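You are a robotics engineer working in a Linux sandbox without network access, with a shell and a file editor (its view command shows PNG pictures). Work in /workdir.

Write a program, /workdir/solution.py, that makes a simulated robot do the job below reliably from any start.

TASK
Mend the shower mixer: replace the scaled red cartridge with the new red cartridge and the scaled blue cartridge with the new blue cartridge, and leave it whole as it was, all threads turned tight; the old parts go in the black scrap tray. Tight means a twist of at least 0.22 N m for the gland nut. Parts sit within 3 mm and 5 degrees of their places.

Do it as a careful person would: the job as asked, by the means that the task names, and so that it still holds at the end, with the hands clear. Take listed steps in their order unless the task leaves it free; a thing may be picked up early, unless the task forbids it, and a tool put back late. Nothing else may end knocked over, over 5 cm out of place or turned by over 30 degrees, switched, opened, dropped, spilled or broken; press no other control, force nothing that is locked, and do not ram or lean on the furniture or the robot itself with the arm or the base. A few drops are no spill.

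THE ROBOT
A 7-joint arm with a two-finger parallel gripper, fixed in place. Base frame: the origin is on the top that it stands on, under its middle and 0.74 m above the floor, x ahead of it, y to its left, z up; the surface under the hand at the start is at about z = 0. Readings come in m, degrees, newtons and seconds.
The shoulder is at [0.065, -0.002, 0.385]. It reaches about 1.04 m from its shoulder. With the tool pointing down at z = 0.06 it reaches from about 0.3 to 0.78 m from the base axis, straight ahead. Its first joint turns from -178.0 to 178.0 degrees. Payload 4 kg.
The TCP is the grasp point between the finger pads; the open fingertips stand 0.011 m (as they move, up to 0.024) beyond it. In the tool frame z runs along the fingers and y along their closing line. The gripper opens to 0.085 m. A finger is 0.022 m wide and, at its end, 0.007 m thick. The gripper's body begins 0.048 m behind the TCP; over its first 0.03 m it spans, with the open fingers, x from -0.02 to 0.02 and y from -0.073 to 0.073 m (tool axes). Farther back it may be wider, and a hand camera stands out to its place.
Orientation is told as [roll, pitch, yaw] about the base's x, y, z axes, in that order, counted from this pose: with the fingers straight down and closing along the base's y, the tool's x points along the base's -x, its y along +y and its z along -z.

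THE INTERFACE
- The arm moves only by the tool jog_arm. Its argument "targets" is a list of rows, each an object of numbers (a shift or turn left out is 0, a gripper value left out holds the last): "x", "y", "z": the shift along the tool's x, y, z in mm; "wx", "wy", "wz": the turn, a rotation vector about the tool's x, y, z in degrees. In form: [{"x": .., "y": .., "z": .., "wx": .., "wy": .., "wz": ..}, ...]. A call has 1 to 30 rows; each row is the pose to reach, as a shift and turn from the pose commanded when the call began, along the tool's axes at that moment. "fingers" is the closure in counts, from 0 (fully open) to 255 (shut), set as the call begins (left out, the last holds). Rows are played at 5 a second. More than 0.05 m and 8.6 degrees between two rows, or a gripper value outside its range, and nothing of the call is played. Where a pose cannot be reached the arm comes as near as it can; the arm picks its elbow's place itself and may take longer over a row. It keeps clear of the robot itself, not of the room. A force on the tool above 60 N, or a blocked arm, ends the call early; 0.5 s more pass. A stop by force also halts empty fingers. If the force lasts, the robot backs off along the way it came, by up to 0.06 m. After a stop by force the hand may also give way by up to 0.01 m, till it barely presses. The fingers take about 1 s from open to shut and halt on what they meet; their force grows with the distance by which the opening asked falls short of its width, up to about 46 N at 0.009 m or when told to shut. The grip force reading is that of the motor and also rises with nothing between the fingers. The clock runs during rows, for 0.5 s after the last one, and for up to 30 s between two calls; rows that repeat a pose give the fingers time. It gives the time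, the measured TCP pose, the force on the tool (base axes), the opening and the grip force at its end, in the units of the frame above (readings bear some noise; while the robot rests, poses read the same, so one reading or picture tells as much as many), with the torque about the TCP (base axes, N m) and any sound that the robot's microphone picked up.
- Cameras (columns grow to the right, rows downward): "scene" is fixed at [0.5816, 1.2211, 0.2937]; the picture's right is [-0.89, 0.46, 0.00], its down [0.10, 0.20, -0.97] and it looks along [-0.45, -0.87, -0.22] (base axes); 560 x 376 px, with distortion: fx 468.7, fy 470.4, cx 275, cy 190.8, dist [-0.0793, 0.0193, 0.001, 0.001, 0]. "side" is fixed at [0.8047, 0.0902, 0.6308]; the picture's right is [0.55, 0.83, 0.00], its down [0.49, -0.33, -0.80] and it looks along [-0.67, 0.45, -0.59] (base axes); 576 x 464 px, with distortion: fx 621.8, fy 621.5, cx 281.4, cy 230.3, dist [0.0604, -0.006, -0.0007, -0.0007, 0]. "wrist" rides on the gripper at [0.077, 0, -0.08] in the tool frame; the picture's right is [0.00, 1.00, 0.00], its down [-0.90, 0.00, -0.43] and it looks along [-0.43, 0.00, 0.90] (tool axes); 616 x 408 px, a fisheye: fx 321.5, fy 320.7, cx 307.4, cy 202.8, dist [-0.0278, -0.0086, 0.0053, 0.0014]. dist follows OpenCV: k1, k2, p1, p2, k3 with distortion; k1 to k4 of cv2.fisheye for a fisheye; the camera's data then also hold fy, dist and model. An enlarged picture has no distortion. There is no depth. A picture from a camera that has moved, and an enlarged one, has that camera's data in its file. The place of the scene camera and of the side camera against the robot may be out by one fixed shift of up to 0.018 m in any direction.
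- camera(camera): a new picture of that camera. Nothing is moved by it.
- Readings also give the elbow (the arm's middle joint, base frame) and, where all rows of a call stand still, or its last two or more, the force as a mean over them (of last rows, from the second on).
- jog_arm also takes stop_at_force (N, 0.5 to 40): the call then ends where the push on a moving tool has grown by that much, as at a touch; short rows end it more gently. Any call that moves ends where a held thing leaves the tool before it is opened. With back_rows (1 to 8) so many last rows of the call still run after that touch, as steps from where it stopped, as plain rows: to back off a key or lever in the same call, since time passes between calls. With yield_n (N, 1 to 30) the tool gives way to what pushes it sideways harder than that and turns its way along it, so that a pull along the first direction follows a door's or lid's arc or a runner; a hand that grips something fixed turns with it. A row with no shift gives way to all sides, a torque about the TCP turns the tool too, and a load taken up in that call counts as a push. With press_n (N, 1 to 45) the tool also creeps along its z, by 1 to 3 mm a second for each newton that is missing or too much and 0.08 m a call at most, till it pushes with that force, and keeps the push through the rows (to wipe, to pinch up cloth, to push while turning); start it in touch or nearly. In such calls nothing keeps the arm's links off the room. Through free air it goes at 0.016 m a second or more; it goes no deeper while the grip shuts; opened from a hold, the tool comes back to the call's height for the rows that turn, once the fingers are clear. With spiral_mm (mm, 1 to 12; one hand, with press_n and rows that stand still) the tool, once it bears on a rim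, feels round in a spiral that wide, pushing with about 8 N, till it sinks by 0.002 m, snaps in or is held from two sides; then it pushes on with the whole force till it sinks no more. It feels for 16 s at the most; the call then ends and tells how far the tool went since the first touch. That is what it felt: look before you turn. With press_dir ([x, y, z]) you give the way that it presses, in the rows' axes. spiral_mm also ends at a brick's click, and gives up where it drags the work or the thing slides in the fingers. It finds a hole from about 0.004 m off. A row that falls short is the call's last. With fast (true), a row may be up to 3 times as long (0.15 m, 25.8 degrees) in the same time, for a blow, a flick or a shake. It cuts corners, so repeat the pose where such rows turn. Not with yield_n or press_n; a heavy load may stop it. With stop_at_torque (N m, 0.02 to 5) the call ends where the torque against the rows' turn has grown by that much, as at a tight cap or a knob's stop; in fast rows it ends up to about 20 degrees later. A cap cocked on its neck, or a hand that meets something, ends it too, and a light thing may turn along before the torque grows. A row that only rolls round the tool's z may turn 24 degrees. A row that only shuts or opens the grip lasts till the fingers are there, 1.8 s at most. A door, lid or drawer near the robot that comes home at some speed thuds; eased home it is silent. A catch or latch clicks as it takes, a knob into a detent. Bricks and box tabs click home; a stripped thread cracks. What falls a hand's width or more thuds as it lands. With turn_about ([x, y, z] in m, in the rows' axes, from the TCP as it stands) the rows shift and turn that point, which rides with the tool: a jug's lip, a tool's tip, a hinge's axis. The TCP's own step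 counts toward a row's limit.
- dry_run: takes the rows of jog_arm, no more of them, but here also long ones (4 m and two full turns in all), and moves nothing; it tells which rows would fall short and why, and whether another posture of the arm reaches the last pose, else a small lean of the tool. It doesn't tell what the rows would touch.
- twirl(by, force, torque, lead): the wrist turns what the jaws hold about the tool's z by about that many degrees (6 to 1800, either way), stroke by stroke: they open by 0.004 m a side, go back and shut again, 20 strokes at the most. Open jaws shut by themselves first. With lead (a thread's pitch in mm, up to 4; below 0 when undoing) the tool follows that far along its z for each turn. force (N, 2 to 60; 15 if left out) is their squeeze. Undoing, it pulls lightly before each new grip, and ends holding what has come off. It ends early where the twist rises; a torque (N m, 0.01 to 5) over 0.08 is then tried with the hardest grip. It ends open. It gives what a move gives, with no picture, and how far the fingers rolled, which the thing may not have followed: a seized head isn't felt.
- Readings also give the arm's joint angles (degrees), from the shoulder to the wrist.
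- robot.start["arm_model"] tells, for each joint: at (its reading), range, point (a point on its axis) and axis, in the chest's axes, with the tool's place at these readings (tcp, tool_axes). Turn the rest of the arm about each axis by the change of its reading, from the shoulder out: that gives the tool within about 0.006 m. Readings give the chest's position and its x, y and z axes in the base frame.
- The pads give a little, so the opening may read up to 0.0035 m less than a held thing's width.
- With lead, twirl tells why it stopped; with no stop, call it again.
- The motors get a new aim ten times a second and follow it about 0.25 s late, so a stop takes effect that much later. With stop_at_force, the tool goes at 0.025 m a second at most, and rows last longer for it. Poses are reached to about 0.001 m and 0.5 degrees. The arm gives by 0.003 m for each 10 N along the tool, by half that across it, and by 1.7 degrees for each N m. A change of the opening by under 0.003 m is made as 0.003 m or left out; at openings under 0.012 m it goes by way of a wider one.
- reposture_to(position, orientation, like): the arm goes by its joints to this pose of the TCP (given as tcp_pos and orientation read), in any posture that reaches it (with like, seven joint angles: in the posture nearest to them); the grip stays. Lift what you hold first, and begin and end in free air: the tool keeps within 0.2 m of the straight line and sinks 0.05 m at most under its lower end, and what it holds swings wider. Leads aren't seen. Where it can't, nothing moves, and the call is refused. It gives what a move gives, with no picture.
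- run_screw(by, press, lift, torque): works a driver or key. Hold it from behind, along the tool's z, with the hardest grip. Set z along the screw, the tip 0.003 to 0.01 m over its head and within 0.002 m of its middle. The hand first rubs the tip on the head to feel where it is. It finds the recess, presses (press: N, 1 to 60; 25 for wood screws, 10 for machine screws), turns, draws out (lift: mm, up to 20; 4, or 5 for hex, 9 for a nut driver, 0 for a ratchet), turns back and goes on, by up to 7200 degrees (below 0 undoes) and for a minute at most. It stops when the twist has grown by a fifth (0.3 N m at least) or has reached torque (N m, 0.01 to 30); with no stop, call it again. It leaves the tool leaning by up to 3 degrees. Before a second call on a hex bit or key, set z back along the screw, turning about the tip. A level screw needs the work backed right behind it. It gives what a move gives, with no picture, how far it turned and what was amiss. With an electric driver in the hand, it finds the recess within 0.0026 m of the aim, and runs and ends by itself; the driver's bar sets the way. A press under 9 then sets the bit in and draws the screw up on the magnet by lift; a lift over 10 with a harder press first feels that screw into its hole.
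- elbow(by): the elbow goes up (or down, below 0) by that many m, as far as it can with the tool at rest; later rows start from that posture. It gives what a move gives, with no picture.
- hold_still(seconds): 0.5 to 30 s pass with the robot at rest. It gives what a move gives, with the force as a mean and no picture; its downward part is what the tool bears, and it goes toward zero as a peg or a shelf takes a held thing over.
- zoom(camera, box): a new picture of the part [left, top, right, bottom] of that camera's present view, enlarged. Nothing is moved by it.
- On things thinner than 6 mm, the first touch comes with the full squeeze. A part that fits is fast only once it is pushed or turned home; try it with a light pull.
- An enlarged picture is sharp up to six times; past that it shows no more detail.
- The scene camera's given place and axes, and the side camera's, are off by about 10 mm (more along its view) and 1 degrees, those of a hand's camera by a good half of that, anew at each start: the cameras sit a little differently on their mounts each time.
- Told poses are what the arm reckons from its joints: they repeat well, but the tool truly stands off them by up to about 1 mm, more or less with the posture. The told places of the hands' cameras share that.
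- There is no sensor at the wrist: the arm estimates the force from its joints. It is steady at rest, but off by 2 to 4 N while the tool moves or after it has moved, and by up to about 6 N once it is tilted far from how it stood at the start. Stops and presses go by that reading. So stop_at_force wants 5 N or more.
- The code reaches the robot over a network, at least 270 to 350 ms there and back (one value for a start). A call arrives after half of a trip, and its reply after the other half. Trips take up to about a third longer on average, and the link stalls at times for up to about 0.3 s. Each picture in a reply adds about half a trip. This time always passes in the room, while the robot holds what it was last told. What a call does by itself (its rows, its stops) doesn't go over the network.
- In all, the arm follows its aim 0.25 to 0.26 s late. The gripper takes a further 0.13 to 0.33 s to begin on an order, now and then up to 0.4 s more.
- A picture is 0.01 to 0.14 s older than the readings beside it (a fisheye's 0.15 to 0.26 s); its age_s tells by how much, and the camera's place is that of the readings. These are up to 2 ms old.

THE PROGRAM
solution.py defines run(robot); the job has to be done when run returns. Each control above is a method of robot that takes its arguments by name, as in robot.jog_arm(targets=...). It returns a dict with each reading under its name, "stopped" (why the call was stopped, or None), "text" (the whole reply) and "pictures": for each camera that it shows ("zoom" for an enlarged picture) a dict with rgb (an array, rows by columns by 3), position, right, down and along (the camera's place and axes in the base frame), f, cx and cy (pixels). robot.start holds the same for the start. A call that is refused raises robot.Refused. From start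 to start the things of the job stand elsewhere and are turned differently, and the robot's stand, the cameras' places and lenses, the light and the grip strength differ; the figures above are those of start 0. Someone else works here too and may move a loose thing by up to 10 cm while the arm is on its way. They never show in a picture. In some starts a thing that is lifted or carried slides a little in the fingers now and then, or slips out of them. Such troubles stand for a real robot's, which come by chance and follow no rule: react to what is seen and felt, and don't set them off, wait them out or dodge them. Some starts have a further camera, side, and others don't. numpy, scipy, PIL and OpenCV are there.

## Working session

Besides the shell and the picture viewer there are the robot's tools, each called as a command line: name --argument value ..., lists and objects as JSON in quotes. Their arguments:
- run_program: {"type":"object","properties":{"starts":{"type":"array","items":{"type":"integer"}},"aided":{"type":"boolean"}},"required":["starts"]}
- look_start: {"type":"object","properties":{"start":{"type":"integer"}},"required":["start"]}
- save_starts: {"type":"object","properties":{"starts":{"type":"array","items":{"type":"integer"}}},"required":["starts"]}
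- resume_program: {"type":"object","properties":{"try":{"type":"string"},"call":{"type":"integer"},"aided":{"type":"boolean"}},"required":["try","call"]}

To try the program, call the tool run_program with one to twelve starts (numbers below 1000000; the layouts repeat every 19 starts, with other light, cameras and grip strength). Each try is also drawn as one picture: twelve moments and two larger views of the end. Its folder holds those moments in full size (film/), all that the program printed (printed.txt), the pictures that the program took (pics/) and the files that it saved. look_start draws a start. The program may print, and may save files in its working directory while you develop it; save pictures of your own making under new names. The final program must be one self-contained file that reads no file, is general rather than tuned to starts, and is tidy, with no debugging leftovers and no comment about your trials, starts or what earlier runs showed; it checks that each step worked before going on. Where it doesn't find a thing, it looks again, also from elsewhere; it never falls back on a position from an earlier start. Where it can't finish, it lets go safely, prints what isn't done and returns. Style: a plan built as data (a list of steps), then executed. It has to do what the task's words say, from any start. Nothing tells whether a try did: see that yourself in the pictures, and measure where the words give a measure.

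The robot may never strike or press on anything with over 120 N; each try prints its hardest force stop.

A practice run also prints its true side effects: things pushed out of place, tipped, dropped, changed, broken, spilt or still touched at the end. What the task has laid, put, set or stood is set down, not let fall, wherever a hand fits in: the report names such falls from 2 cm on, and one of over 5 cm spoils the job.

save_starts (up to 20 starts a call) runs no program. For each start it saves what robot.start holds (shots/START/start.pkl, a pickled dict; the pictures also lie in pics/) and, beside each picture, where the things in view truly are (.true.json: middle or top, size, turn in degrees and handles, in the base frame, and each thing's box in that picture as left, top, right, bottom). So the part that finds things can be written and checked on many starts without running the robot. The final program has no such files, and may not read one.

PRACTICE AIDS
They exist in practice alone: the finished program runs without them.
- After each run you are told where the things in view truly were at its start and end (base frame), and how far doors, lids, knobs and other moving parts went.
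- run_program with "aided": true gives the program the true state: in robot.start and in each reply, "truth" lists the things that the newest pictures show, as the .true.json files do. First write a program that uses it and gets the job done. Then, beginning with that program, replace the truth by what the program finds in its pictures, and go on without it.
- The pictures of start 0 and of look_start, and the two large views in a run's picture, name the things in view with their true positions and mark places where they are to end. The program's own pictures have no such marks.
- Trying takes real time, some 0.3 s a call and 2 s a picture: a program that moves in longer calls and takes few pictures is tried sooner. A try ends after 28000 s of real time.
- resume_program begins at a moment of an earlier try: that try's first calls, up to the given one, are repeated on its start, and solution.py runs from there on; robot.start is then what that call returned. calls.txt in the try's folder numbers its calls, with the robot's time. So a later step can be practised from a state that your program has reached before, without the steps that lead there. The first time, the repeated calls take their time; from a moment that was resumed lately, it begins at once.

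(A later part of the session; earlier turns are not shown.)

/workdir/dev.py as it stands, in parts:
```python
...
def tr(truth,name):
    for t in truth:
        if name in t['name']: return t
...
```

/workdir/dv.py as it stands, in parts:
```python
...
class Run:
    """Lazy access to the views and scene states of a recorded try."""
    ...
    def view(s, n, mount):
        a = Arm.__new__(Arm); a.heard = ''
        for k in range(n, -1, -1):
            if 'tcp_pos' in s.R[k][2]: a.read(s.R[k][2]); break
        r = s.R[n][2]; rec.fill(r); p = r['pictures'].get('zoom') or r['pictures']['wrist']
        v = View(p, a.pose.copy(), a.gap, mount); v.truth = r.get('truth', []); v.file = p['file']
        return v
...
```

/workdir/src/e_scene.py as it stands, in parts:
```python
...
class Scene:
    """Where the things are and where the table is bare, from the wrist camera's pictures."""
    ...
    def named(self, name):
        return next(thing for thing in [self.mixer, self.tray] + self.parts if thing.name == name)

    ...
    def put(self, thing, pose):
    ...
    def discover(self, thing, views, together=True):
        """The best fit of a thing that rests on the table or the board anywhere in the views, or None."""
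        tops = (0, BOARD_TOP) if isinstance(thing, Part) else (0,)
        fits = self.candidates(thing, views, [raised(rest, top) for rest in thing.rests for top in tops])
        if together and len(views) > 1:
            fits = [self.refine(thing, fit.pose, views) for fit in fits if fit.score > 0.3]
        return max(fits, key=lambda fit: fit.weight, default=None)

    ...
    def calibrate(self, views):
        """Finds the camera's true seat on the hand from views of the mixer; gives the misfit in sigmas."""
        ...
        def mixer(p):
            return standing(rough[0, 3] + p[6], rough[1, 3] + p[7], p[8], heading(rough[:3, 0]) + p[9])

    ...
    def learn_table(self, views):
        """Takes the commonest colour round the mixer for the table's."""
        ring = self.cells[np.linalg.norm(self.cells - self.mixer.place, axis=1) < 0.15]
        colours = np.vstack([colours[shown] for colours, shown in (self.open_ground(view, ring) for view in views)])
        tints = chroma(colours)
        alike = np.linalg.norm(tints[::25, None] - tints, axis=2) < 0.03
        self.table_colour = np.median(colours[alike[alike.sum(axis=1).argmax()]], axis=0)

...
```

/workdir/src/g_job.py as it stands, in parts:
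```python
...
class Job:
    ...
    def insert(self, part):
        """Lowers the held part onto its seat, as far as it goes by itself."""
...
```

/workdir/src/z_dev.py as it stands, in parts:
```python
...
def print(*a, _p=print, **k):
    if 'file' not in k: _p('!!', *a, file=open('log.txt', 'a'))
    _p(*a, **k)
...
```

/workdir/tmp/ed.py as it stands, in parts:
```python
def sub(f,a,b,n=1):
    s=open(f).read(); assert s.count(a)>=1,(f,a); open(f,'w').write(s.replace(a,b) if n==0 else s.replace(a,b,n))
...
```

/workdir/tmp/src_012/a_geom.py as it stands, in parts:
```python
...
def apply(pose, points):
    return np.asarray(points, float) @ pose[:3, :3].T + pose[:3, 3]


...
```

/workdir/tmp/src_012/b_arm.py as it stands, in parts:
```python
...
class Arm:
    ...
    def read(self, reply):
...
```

```bash
cd /workdir; cat src/g_job.py
```

```text
# ---------------------------------------------------------------- the job

ROLL_LIMIT, TIGHT, NEARLY_DOWN = 150, 0.38, 1020
SURVEY = [(0.57, bearing, 22) for bearing in (80, 54, 27, 0)]
FARTHER = ([(0.72, bearing, 35) for bearing in (85, 62, 38, 14, -10)]
           + [(0.42, bearing, 0) for bearing in (80, 50, 20, -10)])


def vantage(reach, bearing, lean):
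    return hand_pose(around(reach, bearing, 0.36), bearing, lean)


def facing(point, roll, height):
    """A pose of the hand that points at a place on the table from a height, as upright as the arm's reach allows."""
    bearing = np.clip(azimuth(point), -40, 88)
    poses = (standing(*around(reach, bearing, 0), bearing) @ turn(y=-lean) @ hand_pose((0, 0, height), roll)
             for reach in np.arange(max(radius(point), 0.37), 0.3, -0.02) for lean in (0, 12, 24))
    return next(pose for pose in poses if reachable(pose) and reachable(raised(pose, 0.02)))


class Job:
    """The steps of the plan; each one looks before it acts and raises Trouble unless it has worked."""

    def __init__(self, robot):
        self.robot, self.arm, self.scene = robot, Arm(robot), Scene()
        self.held = self.grip = None
        self.overview, self.idle_twists = [], []

    # ------------------------------------------------------------ looking

    def look(self):
        if self.held:
            self.held.pose = self.arm.pose @ self.grip
        picture = self.robot.camera(camera="wrist")["pictures"]["wrist"]
        return View(picture, self.arm.pose, self.arm.gap, self.scene.mount)

    def look_closer(self, view, *things):
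        """The view and, where they fill only a small part of it, an enlarged one of some things."""
        pixels = view.project(np.vstack([apply(thing.pose, thing.shape.corners) for thing in things]))
        size = np.array(view.clear.shape[::-1])
        low, high = np.clip(pixels.min(axis=0) - 20, 0, size), np.clip(pixels.max(axis=0) + 20, 0, size)
        if not 40 < (high - low).min() <= (high - low).max() < 0.75 * size.min():
            return [view]
        picture = self.robot.zoom(camera="wrist", box=[int(edge) for edge in (*low, *high)])["pictures"]["zoom"]
        return [view, View(picture, view.hand, view.gap, self.scene.mount)]

    def look_around(self, point, height=0.2):
        """Three views from above a point, each from another side."""
        if self.scene.tall[cell_of(facing(point, 0, height)[:2, 3] + polygon(24, 0.12))].any():
            height = LEAFLET_TOP + 0.05
        views = []
        for roll in (-110, 0, 110) if self.arm.joints[6] < 0 else (110, 0, -110):
            self.travel(facing(point, roll, height))
            views.append(self.look())
        return views

    def examine(self, part, point):
        """The best fit of a part in close views round a point."""
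        views = self.look_around(point)
        for thing in self.scene.known(*(other for other in self.scene.parts if other.fitted)):
            fit = self.scene.refine(thing, thing.pose, views)
            if fit.sure:
                self.scene.put(thing, fit.pose)
        return self.scene.pin_down(part, views)

    def sightings(self, thing):
        """Fits of a thing from ever more places: where it was last, then from high up over the whole table."""
        vantages, small = [vantage(*place) for place in SURVEY + FARTHER], isinstance(thing, Part)
        if thing.last_seen is not None:
            vantages.sort(key=lambda pose: np.linalg.norm((pose[:3, 3] - thing.last_seen)[:2]))
            if small:
                fit = self.examine(thing, thing.last_seen)
                far = np.linalg.norm((fit.pose[:3, 3] - thing.last_seen)[:2]) > 0.13
                yield self.examine(thing, fit.pose[:3, 3]) if far and fit.good else fit
        for pose in vantages:
            self.travel(pose)
            fit = self.scene.discover(thing, [self.look()])
            if fit and fit.good:
                yield self.examine(thing, fit.pose[:3, 3]) if small else fit

    def hunt(self, thing):
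        """Takes the first sure sighting of a thing, else the best one."""
        self.scene.forget(thing)
        fits = []
        for fit in filter(lambda fit: fit.good, self.sightings(thing)):
            fits.append(fit)
            if fit.sure or thing.last_seen is not None and np.linalg.norm(fit.pose[:3, 3] - thing.last_seen) < 0.003:
                fits = [fit]
                break
        if not fits:
            raise Trouble(f"the {thing.name} is nowhere in sight")
        self.scene.put(thing, max(fits, key=lambda fit: fit.weight).pose)
        thing.fitted = isinstance(thing, Part) and self.scene.on_stem(thing, thing.entry)

    def locate(self, thing, view):
        """Takes a thing's pose from a view, else hunts for it; tells whether it is where the view was aimed."""
        scene = self.scene
        if thing.fitted and not self.locate(scene.mixer, view):
            return False
        fit = scene.settle(thing, [view]) if thing.fitted else scene.track(thing, view)
        if not (fit.sure or isinstance(thing, Part)):
            fit = max(filter(None, [fit, scene.discover(thing, [view])]), key=lambda fit: fit.weight)
        if fit.sure or fit.good and (thing.fitted or not isinstance(thing, Part)):
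            scene.put(thing, fit.pose)
            return True
        before = thing.pose
        self.hunt(thing)
        return distance(before, thing.pose) < 0.003

    def check_grip(self, views):
        """Takes from the views how the held part sits in the fingers now."""
        fit = self.scene.in_hand(self.held, views)
        if fit.good:
            self.held.pose, self.grip = fit.pose, inverse(views[0].hand) @ fit.pose

    # ------------------------------------------------------------ moving

    def aloft(self, hand):
        """The hand's pose, raised so that neither it nor its load can touch the things on the table."""
        low = lowest(hand, hand_cloud(0.04))
        if self.held:
            low = min(low, lowest(hand @ self.grip, self.held.shape.corners))
        return raised(hand, max(0, CRUISE - low))

    def travel(self, goal):
        """Up, across and down to a pose; an empty hand opens on the way."""
        start, end = self.aloft(self.arm.aim), goal
        while end[2, 3] < start[2, 3] - 0.05 and reachable(raised(end, 0.03)):
            end = raised(end, 0.03)
        self.arm.move(start, end, goal, **({} if self.held else {"fingers": counts(FULL_OPENING)}))
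        self.arm.raise_elbow()

    def lift(self):
        """Straight up until the hand is clear of the work; tells whether something holds it back."""
        return self.arm.feel(self.aloft(self.arm.aim), self.held.pull if self.held else 15)

    def approach(self, choose, observe, offset=np.eye(4)):
        """Hovers over the hand's pose that is chosen, until a look from there leaves the choice as it is."""
        seen_from = None
        for _ in range(7):
            hand, grip = choose()
            hover = self.aloft(hand)
            lookouts = (at_height(hover @ aside, hover[2, 3]) for aside in (offset, inverse(offset)))
            lookout = next(filter(reachable, lookouts), hover)
            if (seen_from is not None and distance(seen_from, lookout) < 0.015
                    and angle(seen_from[:3, 0], hand[:3, 0]) < 40):
                if np.abs(untwist(inverse(self.arm.aim) @ hover) * [1, 1, 1, 0.001, 0.001, 0.001]).max() > 0.002:
                    self.travel(hover)
                return hand, grip
            self.travel(lookout)
            seen_from = lookout if observe(self.look(), hand @ grip) else None
        raise Trouble("the scene keeps changing")

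    def close_on(self, part):
        self.arm.grip(0)
        if not part.width - 0.004 < self.arm.gap < part.width + 0.008:
            raise Trouble(f"the fingers missed the {part.name}")

    def check_held(self):
        if self.arm.gap < self.held.width - 0.004:
            raise Trouble(f"the {self.held.name} slipped")

    def let_go(self):
        self.held = None
        self.arm.grip(self.arm.gap + 0.016)
        self.arm.move(self.aloft(self.arm.aim))
        self.arm.grip(FULL_OPENING)

    def grasp(self, part, targets, roll=None):
        """Closes the fingers on a part in a way that suits one of the targets, else a stopover."""
        seated = part.fitted

        def choose():
            if part.fitted != seated:
                raise Trouble(f"the {part.name} is not where it was")
            planner, start = Planner(self.scene, part), self.arm.aim
            choice = planner.take(targets(), start, roll) or planner.take(planner.stopovers(), start, roll)
            if not choice:
                self.scene.forget(part)
                raise Trouble(f"there is no way to take the {part.name}")
            return choice

        hand, grip = self.approach(choose, lambda view, _: self.locate(part, view))
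        self.scene.balked.append(hand)
        self.arm.feel(hand, gentle=0.004, fingers=counts(part.opening))
        if self.arm.pose[2, 3] > hand[2, 3] + 0.0025:
            raise Trouble(f"something is in the way of the {part.name}")
        x, _, z = (inverse(self.arm.pose) @ hand)[:3, 3]
        self.close_on(part)
        self.scene.balked.clear()
        self.grip = shift(x, 0, z) @ grip

    def pick_up(self, part, targets):
        self.grasp(part, targets, -ROLL_LIMIT if isinstance(part, Nut) and part.fitted else None)
        start, seated = self.arm.aim, part.fitted
        if seated and isinstance(part, Nut):
            self.work_loose(part)
        if isinstance(part, Handle):
            part.snapped = False
        self.held, part.fitted, part.scrapped = part, False, False
        if self.lift():
            self.check_held()
            self.arm.feel(at_height(self.arm.aim, start[2, 3]))
            self.held, part.fitted = None, seated
            raise Trouble(f"the {part.name} did not come along")

    def bring(self, part, targets):
        """Gets a part into the hand in a grip that suits one of the targets."""
        for _ in range(4):
            if self.held is not part:
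                self.pick_up(part, targets)
            if Planner(self.scene, part).place(self.grip, targets(), self.arm.aim)[1] is not None:
                return
            self.set_aside()
        raise Trouble(f"no grip on the {part.name} suits its place")

    def carry(self, targets, observe, offset=np.eye(4)):
        """Hovers with the held part over one of the targets; gives the hand's pose that puts it there."""
        def choose():
            hand = Planner(self.scene, self.held).place(self.grip, targets(), self.arm.aim)[1]
            if hand is None:
                raise Trouble(f"the {self.held.name} can't be put down in this grip")
            return hand, self.grip

        return self.approach(choose, observe, offset)[0]

    def set_down(self, targets, into=None):
        """Stands the held part on the table or into the tray, and sees that it is there."""
        part = self.held

        def observe(view, pose):
            self.check_grip([view])
            return self.locate(into, view) if into else self.scene.is_bare(view, part, pose)

        hand = self.carry(targets, observe)
        self.arm.feel(raised(hand, -0.01), gentle=0.016)
        self.check_held()
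        if self.arm.pose[2, 3] > hand[2, 3] + FINGERS_FIRST + 0.003:
            self.scene.bare[cell_of((hand @ self.grip)[:3, 3])] = False
            raise Trouble(f"something is under the {part.name}")
        part.pose = hand @ self.grip
        self.let_go()
        self.locate(part, self.look())

    def set_aside(self):
        self.set_down(lambda: Planner(self.scene, self.held).stopovers())

    def insert(self, part):
        """Lowers the held part onto its seat, as far as it goes by itself."""
        def observe(view, _):
            if not self.locate(self.scene.mixer, view):
                return False
            self.check_grip(self.look_closer(view, part))
            return True

        offset = shift(y=0.07) if isinstance(part, Plate) else shift(x=-0.03)
        hand = self.carry(lambda: self.scene.seats(part), observe, offset)
        if self.arm.feel(raised(hand, part.entry + 0.004)):
            raise Trouble(f"the {part.name} was stopped above its seat")
        self.arm.reconcile()
        line, self.arm.heard = hand, ""
        for tries_left in (2, 1, 0):
            self.arm.feel(at_height(line, hand[2, 3] - 0.007), step=0.003, gentle=0.016 + part.stop)
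            self.check_held()
            height = self.arm.pose[2, 3] - hand[2, 3]
            if height < -0.0045:
                raise Trouble(f"the {part.name} has missed its seat")
            if height < part.stop + 0.0025:
                return hand
            if tries_left:
                self.arm.play([self.arm.aim] * 2, press_n=8, spiral_mm=2, press_dir=list(-self.arm.aim[2, :3]))
                line = self.arm.aim
        raise Trouble(f"the {part.name} does not go on")

    def press_home(self, handle, hand):
        """Pushes a handle down in small steps until it snaps onto its stem."""
        while "snap" not in self.arm.heard and self.arm.push < 45 and self.arm.aim[2, 3] > hand[2, 3] - 0.022:
            self.arm.play([raised(self.arm.aim, -0.0025)])
        handle.snapped = "snap" in self.arm.heard or abs(self.arm.pose[2, 3] - hand[2, 3]) < 0.0015
        self.arm.play([at_height(self.arm.aim, self.arm.pose[2, 3])])
        if not handle.snapped:
            raise Trouble(f"the {handle.name} did not snap on")

    def stroke(self, nut, degrees, torque):
        """Turns the gripped nut clockwise by up to so much, with a new grip where the wrist has run out.

        Tells whether the twist has stopped it."""
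        sense = np.sign(degrees)
        room = ROLL_LIMIT + sense * polar(self.arm.aim)[3]
        if room < 20:
            back = 60 * ((2 * ROLL_LIMIT + 10 - room) // 60)
            self.arm.grip(nut.opening)
            if self.arm.roll(-sense * back, step=22):
                raise Trouble(self.arm.reply["stopped"])
            self.close_on(nut)
            room += back
        self.idle_twists.append(self.arm.twist)
        before = polar(self.arm.aim)[3]
        step = 3 if sense > 0 and nut.wound > NEARLY_DOWN - 1 else 15
        stopped = self.arm.roll(sense * min(abs(degrees), room), PITCH, step, stop_at_torque=torque)
        nut.wound += before - polar(self.arm.aim)[3]
        nut.pose = self.arm.aim @ self.grip
        if not stopped:
            self.idle_twists.append(self.arm.twist)
        return stopped

    def work_loose(self, nut):
        """Unscrews the gripped nut until a light pull lifts it; a thread that has only just caught is run in first."""
        for _ in range(14):
            if nut.wound > 1:
                if self.stroke(nut, -nut.wound, 0.7) and nut.wound < 400:
                    nut.wound = 0
                continue
            start = self.arm.aim
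            if not self.arm.feel(raised(start, 0.006), step=0.002):
                return
            self.arm.play([start])
            self.stroke(nut, 70, TIGHT)
            nut.wound = 240
        raise Trouble(f"the {nut.name} does not come off")

    def pull_tight(self):
        """Turns on in small steps; tells whether the twist then shows the nut to be tight."""
        idle, twists = np.median(self.idle_twists), []
        for _ in range(10):
            self.arm.roll(1.5)
            twists.append(self.arm.twist - idle)
            if len(twists) > 1 and min(twists[-2:]) >= TIGHT:
                return True
        return np.mean(twists[-5:]) >= 0.8 * TIGHT

    def recover(self):
        """Takes stock after a mishap and gets the hand clear of the work."""
        self.arm.read(self.robot.hold_still(seconds=0.5))
        part = self.held
        if part and self.arm.gap < part.width - 0.004:
            part.pose, self.held = self.arm.pose @ self.grip, None
            self.scene.forget(part)
        if not self.held and self.arm.gap > 0.005 and self.arm.reply["grasp_force"] > 10:
            self.arm.grip(self.arm.gap + 0.016)
        self.lift()

    # ------------------------------------------------------------ the steps

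    def survey(self, mixer):
        """Finds the mixer, learns from it how the camera sits, and maps the table."""
        self.arm.move(at_height(self.arm.aim, 0.38))
        self.overview = []
        for place in SURVEY if azimuth(self.arm.aim[:3, 3]) > 40 else SURVEY[::-1]:
            self.travel(vantage(*place))
            self.overview.append(self.look())
        fit = self.scene.discover(mixer, self.overview, together=False)
        if fit and fit.good:
            self.scene.put(mixer, fit.pose)
        else:
            self.hunt(mixer)
        self.overview += self.look_around(mixer.place, 0.17)
        self.scene.calibrate(self.overview)
        if self.scene.calibrate(self.overview) > 1.5:
            raise Trouble("the views of the mixer do not agree")
        self.scene.learn_table(self.overview)

    def find(self, thing):
        fit = self.scene.discover(thing, self.overview)
        if fit and fit.good:
            self.scene.put(thing, fit.pose)
        else:
            self.hunt(thing)

    def map_table(self, _):
        for view in self.overview:
            self.scene.map_ground(view)

    def remove(self, part):
        """Takes a part off the mixer and stands it on the table."""
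        def targets():
            return self.scene.spots(part)

        self.bring(part, targets)
        self.set_down(targets)

    def scrap(self, part):
        def targets():
            return self.scene.tray_spots(part)

        if self.held is part or not self.scene.in_tray(part):
            self.bring(part, targets)
            self.set_down(targets, self.scene.tray)
        part.scrapped = self.scene.in_tray(part)
        if not part.scrapped:
            raise Trouble(f"the {part.name} is not in the tray")

    def fit(self, part):
        play = part.stop if isinstance(part, Nut) else 0
        if not self.scene.is_home(part, play):
            self.bring(part, lambda: self.scene.seats(part))
            hand = self.insert(part)
            if isinstance(part, Handle):
                self.press_home(part, hand)
            if isinstance(part, Nut):
                part.wound = 0
            part.pose, part.fitted = raised(hand, play) @ self.grip, True
            self.let_go()
        self.locate(part, self.look())
        if not self.scene.is_home(part, play):
            raise Trouble(f"the {part.name} is not in its place")

    def tighten(self, nut):
        """Screws a nut down, slowly at the end, until it is tight; takes it off for a new start if it won't be."""
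        if not self.scene.is_home(nut, nut.stop):
            self.fit(nut)
        self.grasp(nut, lambda: None, ROLL_LIMIT)
        self.idle_twists, tight = [self.arm.twist], False
        for _ in range(14):
            left = NEARLY_DOWN - nut.wound
            tight = self.stroke(nut, left if left > 1 else 90, TIGHT) and self.pull_tight()
            if tight:
                break
        self.let_go()
        self.locate(nut, self.look())
        if not (tight and self.scene.is_home(nut)):
            self.remove(nut)
            raise Trouble(f"the {nut.name} did not come tight on its seat")

    def inspect(self, thing):
        """Sees that the outer parts are on the mixer, or that the old ones are in the tray."""
        self.travel(facing(thing.place, 0, 0.2))
        view = self.look()
        if thing is self.scene.tray:
            seen = [thing] + [part for part in self.scene.parts if part.name.startswith("scaled")]
        else:
            seen = [part for part in self.scene.parts if isinstance(part, (Handle, Plate))]
        for other in seen:
            self.locate(other, view)
            if other.name.startswith("scaled"):
                self.scrap(other)
            elif other is not thing and not self.scene.is_home(other):
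                raise Trouble(f"the {other.name} is not in its place")

    def attempt(self, action, name):
        """Does a step, with a few new tries after a mishap; tells whether it is done."""
        thing = self.scene.named(name)
        for count in range(8):
            try:
                if self.held and count % 3 == 2:
                    self.set_aside()
                if thing.pose is None and thing.last_seen is not None:
                    self.hunt(thing)
                getattr(self, action)(thing)
                return True
            except (Trouble, self.robot.Refused) as trouble:
                print(f"{action} {name}: {trouble}")
            with contextlib.suppress(Trouble, self.robot.Refused):
                self.recover()
        return False

    def withdraw(self):
        """Puts down what is in the hand, if need be just where it is, and takes the hand up and away."""
        for last_try in (False, False, True):
            with contextlib.suppress(Trouble, self.robot.Refused):
                self.recover()
                if self.held and last_try:
                    self.arm.feel(at_height(self.arm.aim, 0.02))
                    self.let_go()
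                if self.held:
                    self.set_aside()
                self.travel(vantage(0.5, np.clip(azimuth(self.arm.aim[:3, 3]), 0, 80), 0))
                return


PLAN = [
    ("survey", "mixer"),
    ("find", "scrap tray"),
    ("map_table", "mixer"),
    ("find", "new red cartridge"),
    ("find", "new blue cartridge"),
    ("remove", "red handle"),
    ("remove", "blue handle"),
    ("remove", "cover plate"),
    ("remove", "red gland nut"),
    ("scrap", "scaled red cartridge"),
    ("fit", "new red cartridge"),
    ("fit", "red gland nut"),
    ("tighten", "red gland nut"),
    ("remove", "blue gland nut"),
    ("scrap", "scaled blue cartridge"),
    ("fit", "new blue cartridge"),
    ("fit", "blue gland nut"),
    ("tighten", "blue gland nut"),
    ("fit", "cover plate"),
    ("fit", "red handle"),
    ("fit", "blue handle"),
    ("inspect", "scrap tray"),
    ("inspect", "mixer"),
]


def run(robot):
    job = Job(robot)
    left = list(PLAN)
    while left and job.attempt(*left[0]):
        left.pop(0)
    job.withdraw()
    print("Not done: " + "; ".join(" ".join(step) for step in left) if left else "The mixer is mended.")
```

```bash
cd /workdir; cat mock.py src/z_dev.py src/y_drop.py dv.py dev.py; cat tmp/ed.py; ls runs; nproc; free -g
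```

```text
import sys,json,types
from dev import *
def layout(s):
    T={}
    for f in glob.glob(f'shots/{s}/pics/*.true.json'):
        d=json.load(open(f))
        for t in (d if isinstance(d,list) else d.get('things',d)): T[t['name']]=t
    return T
import pickle
class Fake:
    class Refused(Exception): pass
    def __init__(s,n,drop=0,seed=0):
        s.rng=np.random.default_rng(seed); s.drop=drop
        st=pickle.load(open(f'shots/{n}/start.pkl','rb')); s.start=st; a=Arm(s); s.pose=a.pose.copy(); s.gap=.085; s.t=0; s.calls=0; s.pics=0
        T={}
        for k in (n,n+19,n+38):
            if glob.glob(f'shots/{k}'): T.update(layout(k))
        s.T=T; s.w=w=Scene(); m=T['shower mixer body']; w.put(w.mixer,standing(*m['centre'][:2],0,m['yaw']))
        t=T['black scrap tray']; w.put(w.tray,standing(*t['top'][:2],0,t['yaw']))
        for c in ('new red cartridge','new blue cartridge'):
            t=T[c]; p=w.named(c)
            p.pose=standing(*t['centre'][:2],t['centre'][2]-.035) if t['tilt']<10 else standing(*t['centre'][:2],0,s.rng.uniform(0,360))@shift(-.035)@p.rests[1]
        for p in w.parts:
            if isinstance(p,Nut): p.wound=1090; p.pose=p.pose@turn(z=s.rng.uniform(0,60))
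        s.held=None; s.q7=st['joint angles'][6]; s.tz=0; s.fz=0; s.worst=[9,9,0]; s.dl=s.q7+wrap(polar(s.pose)[3]-s.q7)
    def reply(s,stopped=None,heard=''):
        R=s.pose[:3,:3]@np.diag([-1.,1,-1])
        return dict(tcp_pos=s.pose[:3,3].round(4),orientation=Rotation.from_matrix(R).as_euler('xyz',degrees=True).round(1),finger_gap=s.gap,grasp_force=45*bool(s.held),force=[0,0,s.fz],torque=[0,0,s.tz],stopped=stopped,text='left the tool' if stopped=='slipped' else '',heard=heard,**{'joint angles':[0]*6+[s.q7]})
    def hold_still(s,seconds): return s.reply()
    def elbow(s,by): return s.reply()
    def support(s,p):
        seat=s.w.mixer.pose@p.seat
        if np.linalg.norm((seat-p.pose)[:2,3])<.003: return seat[2,3]+(p.stop if isinstance(p,Nut) else 0),True
        if (np.abs(apply(inverse(s.w.tray.pose),p.place)[:2])<.05).all(): return .004,False
        return 0,False
    def jog_arm(s,targets,fingers=None,fast=False,stop_at_force=None,stop_at_torque=None,**k):
        s.calls+=1; s.t+=.9; assert 1<=len(targets)<=30; heard=''
        if fingers is not None:
            want=.085*(1-fingers/255)
            if want>s.gap: 
                if s.held:
                    p=s.held; z,seat=s.support(p); h=lowest(p.pose,p.shape.corners)-z
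                    if h>.002: print('   released',p.name,'from',round(h,4))
                    p.fitted=seat
                s.held=None; s.gap=want
            elif not s.held:
                s.gap=want
                for p in s.w.parts:
                    c=apply(inverse(s.pose)@p.pose,[(0,0,z) for z in np.linspace(0,p.shape.corners[:,2].max(),80)])
                    if want<p.width and ((np.abs(c[:,0])<.011)&(np.abs(c[:,1])<.005)&(c[:,2]<finger_reach(p.width))&(c[:,2]>-.012)).sum()>=8:
                        if not s.held or p.width>s.held.width: s.held=p
                if s.held: s.gap=s.held.width; s.g=inverse(s.pose)@s.held.pose
            if targets==[{}]: s.t+=.7
        start=getattr(s,'cmd',s.pose); prev=start
        for r in targets:
            P=start@shift(*[r.get(a,0)/1000 for a in 'xyz'])@turn(*[r.get(a,0) for a in('wx','wy','wz')])
            d=untwist(inverse(prev)@P); rot=np.linalg.norm(d[3:]); pure=np.linalg.norm(d[3:5])<.01
            assert np.linalg.norm(d[:3])<(.15 if fast else .05) and rot<(25.8 if fast else 24 if pure else 8.6),(d,fast)
            s.t+=max(.2,np.linalg.norm(d[:3])/.025 if stop_at_force else 0); prev=P
            st,b,ro=posture(P); s.dl+=wrap(polar(P)[3]-s.dl)
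            if s.calls>3 and (st>.7305 or abs(ro)>165): print('   FAR',round(st,4),round(ro),np.round(P[:3,3],3),round(angle(P[:3,2],-UP)),[x.name for x in __import__('traceback').extract_stack()][-7:-2])
            if s.calls>3:
                s.worst=[min(s.worst[0],round(.735-st,3)),min(s.worst[1],round(b)),max(s.worst[2],round(abs(ro)),round(abs(s.dl)))]
            s.q7=s.dl+wrap(ro-s.dl); s.pose=s.cmd=P; s.fz=0
            p=s.held
            if p:
                p.pose=P@s.g
                if isinstance(p,Nut) and p.fitted and (p.wound>0 or d[5]>1):
                    p.wound+=d[5]; s.tz=max(0,p.wound-1087)*.09
                    if stop_at_torque and d[5]>0 and s.tz>stop_at_torque: 
                        back=p.wound-1085; p.wound=1085; s.pose=s.cmd=P@turn(z=-back); s.tz=0; return s.reply('torque')
                    continue
                z,seat=s.support(p); h=lowest(p.pose,p.shape.corners)-z
                if h>.004: p.fitted=False
                if h<0:
                    s.pose=raised(P,-h); p.pose=s.pose@s.g; s.fz=-h*2400
                    if isinstance(p,Handle) and seat and s.fz>20: heard='snap'
                    if stop_at_force and s.fz>stop_at_force: s.cmd=s.pose; return s.reply('force')
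                if fast and s.rng.random()<s.drop:
                    rest=p.rests[s.rng.integers(len(p.rests))]
                    while True:
                        q=p.place[:2]+s.rng.normal(0,.1,2)
                        if all(np.linalg.norm(q-o.place[:2])>(.16 if o is s.w.mixer or isinstance(o,(Plate,Tray)) or isinstance(p,Plate) else .08) for o in s.w.known(p)) and .3<radius(q)<.8 and -15<azimuth(q)<88: break
                    p.pose=standing(*q,0,s.rng.uniform(0,360))@rest; s.held=None; s.gap=0; print('   DROP',p.name,fmt(p.pose),round(radius(q),2),round(azimuth(q))); return s.reply('slipped')
            if fast:
                pts=apply(P,hand_cloud(s.gap)[::5]) 
                if pts[:,2].min()<.125 and abs(d[0])+abs(d[1])>.01 and np.linalg.norm((P-start)[:2,3])>.02: print('   low',round(pts[:,2].min(),3))
        return s.reply(heard=heard)
class F:
    good=True; score=1; weight=1
    def __init__(s,p): s.pose=p.copy()
def play(n,drop=0,seed=0):
    r=Fake(n,drop,seed); w=r.w
    def look(j):
        r.pics+=1; r.t+=.6
        if j.held: j.held.pose=j.arm.pose@j.grip
        return types.SimpleNamespace(hand=j.arm.pose)
    Job.look=look; Job.look_closer=lambda j,v,*a:[v]
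    def true(t):
        p=w.named(t.name).pose
        return F(p)
    Scene.track=lambda s,t,v:true(t); Scene.discover=lambda s,t,v,**k:true(t); Scene.pin_down=lambda s,t,v:true(t); Scene.refine=lambda s,t,p,v:true(t); Scene.settle=lambda s,t,v:true(t) if w.named(t.name).fitted else types.SimpleNamespace(good=False,weight=0); Scene.in_hand=lambda s,t,v:true(t)
    Scene.calibrate=lambda s,v:0; Scene.learn_table=lambda s,v:0; Scene.is_bare=lambda *a:True
    def mg(s,v):
        c=s.cells.reshape(*CELLS,3); m=w.mixer.pose; l=apply(inverse(m),c); s.bare=(l[...,1]>-.2)&(l[...,1]<.2)&(np.abs(l[...,0])<.5)
        L=r.T.get('mixer leaflet')
        if L: s.tall=np.linalg.norm(c[...,:2]-L['centre'][:2],axis=2)<.12; s.bare&=~s.tall
    Scene.map_ground=mg
    sd=Job.set_down
    def set_down(j,*a,**k):
        p=j.held; sd(j,*a,**k)
        if V or not p.upright: print('     down',p.name,fmt(p.pose),'lean',round(angle(j.arm.aim[:3,2],-UP)))
    Job.set_down=set_down
    t0=time.time(); run(r); Job.set_down=sd
    print(n,'t',round(r.t),'calls',r.calls,'pics',r.pics,'cpu',round(time.time()-t0),'worst',r.worst,[p.name for p in w.parts if p.fitted!=(not p.name.startswith('scaled'))])
V=False
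if __name__=='__main__':
    V='v' in sys.argv[1]; drop=float(sys.argv[2])
    for n in sys.argv[3:]: play(int(n)%19,drop,int(n))


import pickle as _pickle, time as _time, traceback as _tb
_S = {}
def _P(*a):
    with open('log.txt', 'a') as f: print(*a, file=f)
def _mm(v, n=1): return np.round(np.asarray(v) * 1000, n).tolist()
def _fmt(p): return f"{_mm(p[:3,3])} y{heading(p[:3,0] if abs(p[2,2])>.9 else p[:3,2]):.1f} t{angle(p[:3,2],UP):.1f}"
class _Rec:
    def __init__(s, robot):
        s._r = robot; s.start = robot.start; s.Refused = robot.Refused; s._f = open('rec.pkl', 'wb'); s._t = _time.time(); s.n = 0; s.t = 0; s.truth = []
        s._put('start', {}, robot.start)
    def _put(s, name, kw, r):
        d = dict(r); d.pop('arm_model', None)
        d['pictures'] = {k: {a: (b if a != 'rgb' else None) for a, b in p.items()} for k, p in r.get('pictures', {}).items()}
        _pickle.dump((name, kw, d, _time.time() - s._t), s._f); s._f.flush()
        s.t = r.get('t', s.t)
        if name == 'camera': s.truth = r.get('truth', [])
        if r.get('heard'): _P('    heard', r['heard'])
    def __getattr__(s, name):
        def call(**kw):
            r = getattr(s._r, name)(**kw); s.n += 1; s._put(name, kw, r); s.last = r
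            return r
        return call
def _wrap(cls, name, after):
    f = cls.__dict__[name]; static = isinstance(f, staticmethod); f = f.__func__ if static else f
    def g(*a, **k):
        t0 = _time.process_time(); before = None
        for x in a[:2]:
            if isinstance(x, Thing) and x.pose is not None: before = x.pose.copy()
        r = f(*a, **k); after(a, k, r, before, _time.process_time() - t0); return r
    setattr(cls, name, staticmethod(g) if static else g)
def _truth(thing, pose):
    key = {'mixer': 'shower', 'scrap tray': 'tray'}.get(thing.name, thing.name.replace(' handle', ' topped').replace('red gland', 'gland').replace('blue gland', 'gland'))
    mid = apply(pose, (0, 0, .004 if 'tray' in key else thing.shape.corners[:, 2].max() / 2))
    d = [mid - np.array(t.get('centre', t.get('top'))) for t in _S['r'].truth if key in t['name']]
    return 'err ' + str(_mm(min(d, key=np.linalg.norm))) if d else ''
def _fit(tag):
    def after(a, k, r, before, dt):
        thing = [x for x in a[:2] if isinstance(x, Thing)][0]
        if r is None: return _P(f"    {tag} {thing.name}: none cpu{dt:.0f}")
        d = '' if before is None else f"d{_mm((r.pose - before)[:3, 3])} r{np.round(rotvec(r.pose @ inverse(before)), 1).tolist()}"
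        _P(f"    {tag} #{_S['r'].n} {thing.name}: s{r.score:.2f} n{r.count} {_fmt(r.pose)} {d} {_truth(thing, r.pose)} cpu{dt:.0f}")
    return after
for _n in ('track', 'discover', 'settle', 'in_hand', 'pin_down'): _wrap(Scene, _n, _fit(_n))
def _arm(tag):
    def after(a, k, r, before, dt):
        s = a[0]; q = s.reply
        _P(f"  {tag} #{_S['r'].n} {_mm(a[1][:3, 3]) if tag == 'feel' else np.round(a[1], 1)} -> {r} p{_mm(s.pose[:3,3])} roll{polar(s.pose)[3]:.0f} lean{angle(s.pose[:3,2],-UP):.1f} F{q['force']} Tz{s.twist} gap{s.gap}")
    return after
for _n in ('feel', 'roll'): _wrap(Arm, _n, _arm(_n))
_wrap(Arm, 'play', lambda a, k, r, b, dt: _P('  SPIRAL', a[0].reply['text'][:420].replace('\n', ' ')) if 'press_n' in k else _P('  STOP', a[0].reply['stopped']) if r and 'fast' in k else None)
_wrap(Scene, 'calibrate', lambda a, k, r, b, dt: _P('    calibrate', r, np.round(untwist(a[0].mount.error) * [1e3, 1e3, 1e3, 1, 1, 1], 2).tolist(), _fmt(a[0].mixer.pose)))
_wrap(Scene, 'is_bare', lambda a, k, r, b, dt: _P('    bare', r, _fmt(a[3])))
def _looked(a, k, r, b, dt):
    _P(f"  look #{_S['r'].n} t{_S['r'].t} p{_mm(r.hand[:3,3],0)} roll{polar(r.hand)[3]:.0f} lean{angle(r.hand[:3,2],-UP):.0f}")
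    st = _state(a[0]); st['maps'] = dict(table_colour=a[0].scene.table_colour)
    with open('looks.pkl', 'ab') as f: _pickle.dump(st, f)
_wrap(Job, 'look', _looked)
_wrap(Job, 'examine', lambda a, k, r, b, dt: _P('  EXAMINED', a[1].name, f's{r.score:.2f} n{r.count}', _fmt(r.pose), [{k: v for k, v in t.items() if k in ('centre', 'tilt', 'yaw')} for t in _S['r'].truth if a[1].name.split()[-1] in t['name'] and (a[1].name.split()[0] in t['name'] or 'nut' in t['name'])]))
_wrap(Job, 'press_home', lambda a, k, r, b, dt: _P('  pressed', _mm(a[0].arm.pose[2, 3] - a[2][2, 3])))
_attempt, _recover = Job.attempt, Job.recover
def _state(job):
    s = job.scene
    return dict(mount=s.mount.error, maps={k: getattr(s, k) for k in ('bare', 'wooden', 'paper', 'tall', 'table_colour')}, held=job.held and job.held.name, grip=job.grip, aim=job.arm.aim, n=_S['r'].n,
                things={t.name: {k: v for k, v in t.__dict__.items() if k in ('pose', 'fitted', 'scrapped', 'wound', 'last_seen')} for t in [s.mixer, s.tray] + s.parts})
def _attempt2(job, action, name):
    _P(f"== {action} {name} #{_S['r'].n} t{_S['r'].t} real{_time.time() - _S['r']._t:.0f}")
    _S['job'] = job
    _S.setdefault('states', []).append((action, name, copy.deepcopy(_state(job))))
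    import gzip
    with gzip.open('states.pkl.gz', 'wb') as f: _pickle.dump(_S['states'], f)
    return _attempt(job, action, name)
Job.attempt = _attempt2
def print(*a, _p=print, **k):
    if 'file' not in k: _p('!!', *a, file=open('log.txt', 'a'))
    _p(*a, **k)
_run = run
def run(robot):
    _S.clear(); _S['r'] = _Rec(robot)
    try: _run(_S['r'])
    except Exception: _P(_tb.format_exc()); raise
    _P('END', _S['r'].t, round(_time.time() - _S['r']._t))


_play = Arm.play
def _play2(arm, poses, **k):
    job = _S.get('job'); rng = _S.setdefault('rng', np.random.default_rng(int(abs(_S['r'].start['pictures']['wrist']['rgb'].astype(int).sum()))))
    done = _S.setdefault('dropped', {})
    if job and job.held and k.get('fast') and len(poses) > 3 and np.linalg.norm((poses[-1] - arm.aim)[:2, 3]) > 0.05 and done.get(job.held.name, 0) < _MOST and rng.random() < _RATE:
        done[job.held.name] = done.get(job.held.name, 0) + 1
        moving = [i for i, p in enumerate(poses) if np.linalg.norm((p - arm.aim)[:2, 3]) > 0.002]
        n = int(rng.integers(max(moving[0] - 1, 0), len(poses)))
        if n: _play(arm, poses[:n], **k)
        _P('  DROP', job.held.name, _fmt(arm.aim @ job.grip), 'in mixer frame', _mm(apply(inverse(job.scene.mixer.pose), (arm.aim @ job.grip)[:3, 3]), 0))
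        _play(arm, poses[n:n + 3], fast=True, fingers=counts(arm.gap + 0.006))
        arm.grip(0)
        raise Trouble('dropped on purpose')
    return _play(arm, poses, **k)
Arm.play = _play2
_RATE, _MOST = 0.6, 1
from dev import *
import os
class Run:
    """Lazy access to the views and scene states of a recorded try."""
    def __init__(s, name):
        s.dir = name if os.path.isdir(name) else glob.glob(f'runs/*{name}')[-1]
        s.R = rec.load(s.dir); s.L = {l['n']: l for l in looks(s.dir)}
    def scene(s, n):
        k = max(k for k in s.L if k <= n); sc = restore(copy.deepcopy(s.L[k]))
        sts = [st for _, _, st in states(s.dir) if st['n'] <= n]
        for m, v in sts[-1]['maps'].items():
            if m != 'table_colour': setattr(sc, m, v)
        return sc
    def view(s, n, mount):
        a = Arm.__new__(Arm); a.heard = ''
        for k in range(n, -1, -1):
            if 'tcp_pos' in s.R[k][2]: a.read(s.R[k][2]); break
        r = s.R[n][2]; rec.fill(r); p = r['pictures'].get('zoom') or r['pictures']['wrist']
        v = View(p, a.pose.copy(), a.gap, mount); v.truth = r.get('truth', []); v.file = p['file']
        return v
def crop(v, im, things, scale, pad=40):
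    px = v.project(np.vstack([apply(t.pose, t.shape.corners) for t in things]))
    lo = np.maximum(px.min(0) - pad, 0).astype(int) * scale; hi = (px.max(0) + pad).astype(int) * scale
    return im[lo[1]:hi[1], lo[0]:hi[0]]
def panel(v, sc, thing, scale=4, pad=25):
    raw = cv2.resize(v.rgb[:, :, ::-1].astype(np.uint8), None, fx=scale, fy=scale, interpolation=cv2.INTER_CUBIC)
    im = raw.copy(); o = Outline(v, sc.shape_of(thing), thing.pose, thing.pose, sc.in_front(thing))
    if len(o):
        m, s = o.match(2)
        for p, mm, ss in zip(o.pixels, m, s):
            q = (p + .5) * scale - .5
            cv2.circle(im, (int(q[0]*16), int(q[1]*16)), 24, (0,255,0) if ss>.5 and abs(mm)<1 else (0,255,255) if ss>.5 else (0,0,255), -1, cv2.LINE_AA, 4)
    return np.vstack([crop(v, x, [thing], scale, pad) for x in (raw, im)])
def row(ims, path='tmp/m.png'):
    h = max(i.shape[0] for i in ims)
    out = np.hstack([np.pad(i, ((0, h - i.shape[0]), (0, 6), (0, 0))) for i in ims])
    if path: cv2.imwrite(path, out)
    return out
import numpy as np,time,glob,sys
exec(''.join(open(f).read() for f in sorted(glob.glob('src/[a-h]_*.py'))),globals())
import rec; np.set_printoptions(suppress=True,linewidth=160)
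def views(run,mount):
    R=rec.load(run); a=Arm.__new__(Arm); a.heard=""; out=[]; truth=[]
    for n,kw,r,t in R:
        if 'tcp_pos' in r: a.read(r)
        for c,p in r['pictures'].items():
            if c in('wrist','zoom'):
                rec.fill(r); v=View(p,a.pose.copy(),a.gap,mount); v.file=p['file']
                if c=='wrist': truth=r.get('truth',[])
                v.truth=truth; v.zoom=c=='zoom'; out.append(v)
    return out
def draw(v,items,scale=2,fits=()):
    im=cv2.resize(v.rgb[:,:,::-1].astype(np.uint8),None,fx=scale,fy=scale,interpolation=cv2.INTER_CUBIC)
    cs,_=cv2.findContours(v.clear.astype(np.uint8),cv2.RETR_LIST,cv2.CHAIN_APPROX_NONE)
    cv2.drawContours(im,[(c*scale).astype(np.int32) for c in cs],-1,(255,0,255),1)
    for t in items:
        o=Outline(v,t.shape,t.pose,t.pose,[x for x in items if x is not t and not isinstance(x,Tray)])
        if len(o)==0: continue
        m,s=o.match(2)
        for p,mm,ss in zip(o.pixels,m,s):
            q=(p+.5)*scale-.5
            cv2.circle(im,(int(q[0]*16),int(q[1]*16)),12,(0,255,0) if ss>.5 and abs(mm)<1 else (0,255,255) if ss>.5 else (0,0,255),-1,cv2.LINE_AA,4)
    return im
def groundmap(sc):
    im=np.zeros(CELLS+(3,),np.uint8); im[sc.paper]=(160,160,160); im[sc.wooden]=(40,60,90); im[sc.bare]=(60,160,60); im[sc.tall]=(255,255,255)
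    for t in sc.known():
        for s in t.shape.solids:
            i,j=cell_of(apply(t.pose,s.corners)); cv2.fillConvexPoly(im,cv2.convexHull(np.c_[j,i].astype(np.int32)),(0,140,255))
    return im[::-1,::-1].copy()
def tr(truth,name):
    for t in truth:
        if name in t['name']: return t
def fmt(p): return f"{np.round(p[:3,3]*1000,1)} yaw {heading(p[:3,0] if p[2,2]>.9 else p[:3,2]):.1f} tilt {angle(p[:3,2],UP):.1f}"
import gzip,pickle
def restore(st):
    sc=Scene(); sc.mount.error=st['mount']
    for k,v in st['maps'].items(): setattr(sc,k,v)
    for n,d in st['things'].items(): sc.named(n).__dict__.update(d)
    return sc
def looks(run):
    out=[]
    with open(run+'/looks.pkl','rb') as f:
        while True:
            try: out.append(pickle.load(f))
            except EOFError: return out
def states(run): return pickle.load(gzip.open(run+'/states.pkl.gz'))
def sub(f,a,b,n=1):
    s=open(f).read(); assert s.count(a)>=1,(f,a); open(f,'w').write(s.replace(a,b) if n==0 else s.replace(a,b,n))
def cut(f,a,b,new):
    s=open(f).read(); i=s.index(a); j=s.index(b,i) if b else len(s); open(f,'w').write(s[:i]+new+s[j:])
002_start0
004_start0
005_start0
006_start0
007_start0
008_start0
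008_start1
008_start2
008_start3
008_start4
008_start8
009_start12
010_start15
010_start17
010_start7
010_start9
011_start0
011_start14
011_start3
011_start4
012_start114
012_start115
012_start116
012_start117
012_start119
012_start120
012_start123
012_start124
012_start125
012_start127
012_start130
012_start132
013_start124
014_start124
2
               total        used        free      shared  buff/cache   available
Mem:               3           0           3           0           0           3
Swap:              0           0           0
```

```bash
cd /workdir; python3 - <<'E'
exec(open('tmp/ed.py').read())
sub('mock.py',"good=True; score=1; weight=1","good=True; sure=True; score=1; weight=1; count=100")
sub('mock.py',"types.SimpleNamespace(good=False,weight=0)","types.SimpleNamespace(good=False,sure=False,score=0,weight=0,pose=t.seat)")
E
(time python3 mock.py q 0 0 1 2 3 4 5 6 7 8 9) > tmp/mock_a.txt 2>&1 &
(time python3 mock.py q 0 10 11 12 13 14 15 16 17 18) > tmp/mock_b.txt 2>&1 ; wait; cat tmp/mock_a.txt tmp/mock_b.txt
```

```text
The mixer is mended.
0 t 769 calls 260 pics 55 cpu 18 worst [np.float64(0.009), 9, 150] []
The mixer is mended.
1 t 767 calls 259 pics 55 cpu 25 worst [np.float64(0.009), 9, 150] []
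The mixer is mended.
2 t 765 calls 259 pics 57 cpu 21 worst [np.float64(0.032), 9, 151] []
     down new blue cartridge [112.9 637.5  17.3] yaw -0.0 tilt 99.5 lean 0
The mixer is mended.
3 t 846 calls 280 pics 61 cpu 48 worst [np.float64(0.019), 9, 154] []
The mixer is mended.
4 t 765 calls 259 pics 55 cpu 20 worst [np.float64(0.034), 9, 150] []
The mixer is mended.
5 t 767 calls 259 pics 57 cpu 29 worst [np.float64(0.01), 9, 153] []
The mixer is mended.
6 t 766 calls 260 pics 55 cpu 25 worst [np.float64(0.017), 9, 150] []
The mixer is mended.
7 t 768 calls 260 pics 55 cpu 20 worst [np.float64(0.027), 9, 152] []
The mixer is mended.
8 t 767 calls 258 pics 55 cpu 19 worst [np.float64(0.032), 9, 154] []
The mixer is mended.
9 t 764 calls 259 pics 55 cpu 21 worst [np.float64(0.01), 9, 150] []

real	4m12.292s
user	4m4.728s
sys	0m0.465s
The mixer is mended.
10 t 764 calls 259 pics 55 cpu 14 worst [np.float64(0.04), 9, 150] []
The mixer is mended.
11 t 770 calls 260 pics 55 cpu 20 worst [np.float64(0.02), 9, 150] []
The mixer is mended.
12 t 776 calls 260 pics 56 cpu 23 worst [np.float64(0.007), 9, 150] []
The mixer is mended.
13 t 766 calls 259 pics 55 cpu 24 worst [np.float64(0.021), 9, 150] []
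The mixer is mended.
14 t 770 calls 259 pics 55 cpu 25 worst [np.float64(0.007), 9, 154] []
The mixer is mended.
15 t 766 calls 259 pics 56 cpu 25 worst [np.float64(0.018), 9, 152] []
The mixer is mended.
16 t 761 calls 259 pics 55 cpu 23 worst [np.float64(0.043), 9, 154] []
The mixer is mended.
17 t 766 calls 259 pics 56 cpu 27 worst [np.float64(0.01), 9, 150] []
The mixer is mended.
18 t 766 calls 259 pics 55 cpu 25 worst [np.float64(0.007), 9, 150] []

real	3m32.119s
user	3m22.579s
sys	0m0.490s
```

```bash
cd /workdir; cat rec.py; cat > tmp/s1.py <<'E'
import sys; sys.path.insert(0,'.')
from dv import *
for name in sys.argv[1:]:
    r=Run(name); ns=sorted(r.L)[:7]; sc=Scene(); vs=[r.view(n,sc.mount) for n in ns]
    t0=time.time()
    f=sc.discover(sc.mixer,vs[:4],together=False); sc.put(sc.mixer,f.pose); s0=f.score
    sc.calibrate(vs); c=sc.calibrate(vs); sc.learn_table(vs)
    T=[t for v in vs for t in v.truth]
    def err(key,pose,z):
        t=tr(T,key); return np.round((apply(pose,(0,0,z))-np.array(t.get('centre',t.get('top'))))*1000,1)[:2] if t else None
    out=[name,f'mixer {s0:.2f} cal {c:.2f}',err('shower',sc.mixer.pose,0.03)]
    f=sc.discover(sc.tray,vs); sc.put(sc.tray,f.pose); out+=[f'tray {f.score:.2f}',err('tray',f.pose,0)]
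    for k in ('new red cartridge','new blue cartridge'):
        p=sc.named(k); f=sc.discover(p,vs); sc.put(p,f.pose); out+=[f'{k[4:8]} {f.score:.2f} n{f.count}',err(k,f.pose,.035)]
    print(*out,round(time.time()-t0),flush=True)
E
python3 tmp/s1.py 012_start114 012_start115 012_start116 012_start117 012_start119 012_start120 011_start3 011_start4 > tmp/s1a.txt 2>&1 &
python3 tmp/s1.py 012_start123 012_start124 012_start125 012_start127 012_start130 012_start132 011_start14 010_start17 > tmp/s1b.txt 2>&1; wait; cat tmp/s1a.txt tmp/s1b.txt
```

```text
import pickle,glob,os,cv2,numpy as np
def load(d):
    out=[]
    with open(d+'/rec.pkl','rb') as f:
        while True:
            try: out.append(pickle.load(f))
            except EOFError: break
    files=sorted(glob.glob(d+'/pics/*.png'),key=lambda f:int(os.path.basename(f).split('_')[0]))
    need=sum(len(r[2]['pictures']) for r in out[1:])
    rest=[f for f in files if not os.path.basename(f).startswith('000_')]
    rest=rest[len(rest)-need:]; i=0
    for k,(n,kw,r,t) in enumerate(out):
        for c,p in r['pictures'].items():
            if k==0: p['file']=d+f'/pics/000_{c}.png'
            else: p['file']=rest[i]; i+=1
    return out
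def fill(r):
    for p in r['pictures'].values():
        if p['rgb'] is None and os.path.exists(p['file']): p['rgb']=cv2.imread(p['file'])[:,:,::-1].copy()
    return r
012_start114 mixer 0.69 cal 0.53 [-0.   1.1] tray 0.70 [-1.1  1.5] red  0.75 n375 [0.7 0.7] blue 0.77 n622 [1.1 0. ] 61
012_start115 mixer 0.78 cal 0.61 [-0.6  0.3] tray 0.67 [-1.5  2.8] red  0.79 n449 [-1.3  0.4] blue 0.82 n489 [-1.  1.] 61
012_start116 mixer 0.77 cal 0.45 [ 0.5 -0.5] tray 0.64 [ 1.6 -0.1] red  0.85 n624 [ 0.5 -0.2] blue 0.78 n955 [ 0.3 -0.4] 30
012_start117 mixer 0.69 cal 0.51 [-0.2 -0.7] tray 0.58 [-1.2  3.1] red  0.77 n532 [ 0.1 -0.4] blue 0.66 n616 [ 0.5 -0.8] 73
012_start119 mixer 0.69 cal 0.53 [0.4 0.5] tray 0.68 [-0.4  3.6] red  0.73 n286 [0.6 0.2] blue 0.76 n386 [0.8 0.6] 65
012_start120 mixer 0.74 cal 0.50 [0.4 0.1] tray 0.63 [0.1 3.3] red  0.73 n220 [0.  1.7] blue 0.81 n500 [0.7 0.5] 68
Traceback (most recent call last):
  File "/workdir/tmp/s1.py", line 4, in <module>
    r=Run(name); ns=sorted(r.L)[:7]; sc=Scene(); vs=[r.view(n,sc.mount) for n in ns]
  File "/workdir/dv.py", line 7, in __init__
    s.R = rec.load(s.dir); s.L = {l['n']: l for l in looks(s.dir)}
                                                     ~~~~~^^^^^^^
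  File "/workdir/dev.py", line 44, in looks
    with open(run+'/looks.pkl','rb') as f:
         ~~~~^^^^^^^^^^^^^^^^^^^^^^^
FileNotFoundError: [Errno 2] No such file or directory: 'runs/011_start3/looks.pkl'
012_start123 mixer 0.81 cal 0.38 [-0.   0.7] tray 0.71 [-0.2  1.2] red  0.80 n240 [-0.2  0.5] blue 0.85 n324 [0.1 0.2] 60
012_start124 mixer 0.74 cal 0.49 [0.3 0.8] tray 0.64 [-0.3  1.3] red  0.81 n317 [0.2 1.5] blue 0.76 n569 [0.3 1. ] 60
012_start125 mixer 0.72 cal 0.36 [-0.3 -0.8] tray 0.64 [-0.8  2. ] red  0.83 n645 [-0.6 -0.8] blue 0.77 n363 [-0.4 -1.3] 74
012_start127 mixer 0.75 cal 0.46 [-0.1  0.6] tray 0.69 [-0.5  1.1] red  0.81 n262 [-1.3  1. ] blue 0.81 n471 [-0.2  1. ] 57
012_start130 mixer 0.78 cal 0.49 [ 0.1 -0.1] tray 0.59 [-4.7  1.1] red  0.74 n906 [-0.1 -0.7] blue 0.75 n798 [0.  0.1] 49
012_start132 mixer 0.80 cal 0.51 [-0.1 -0.1] tray 0.66 [0.  1.3] red  0.77 n238 [0.1 0.8] blue 0.81 n533 [0.5 0.1] 77
Traceback (most recent call last):
  File "/workdir/tmp/s1.py", line 4, in <module>
    r=Run(name); ns=sorted(r.L)[:7]; sc=Scene(); vs=[r.view(n,sc.mount) for n in ns]
  File "/workdir/dv.py", line 7, in __init__
    s.R = rec.load(s.dir); s.L = {l['n']: l for l in looks(s.dir)}
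                                                     ~~~~~^^^^^^^
  File "/workdir/dev.py", line 44, in looks
    with open(run+'/looks.pkl','rb') as f:
         ~~~~^^^^^^^^^^^^^^^^^^^^^^^
FileNotFoundError: [Errno 2] No such file or directory: 'runs/011_start14/looks.pkl'
```

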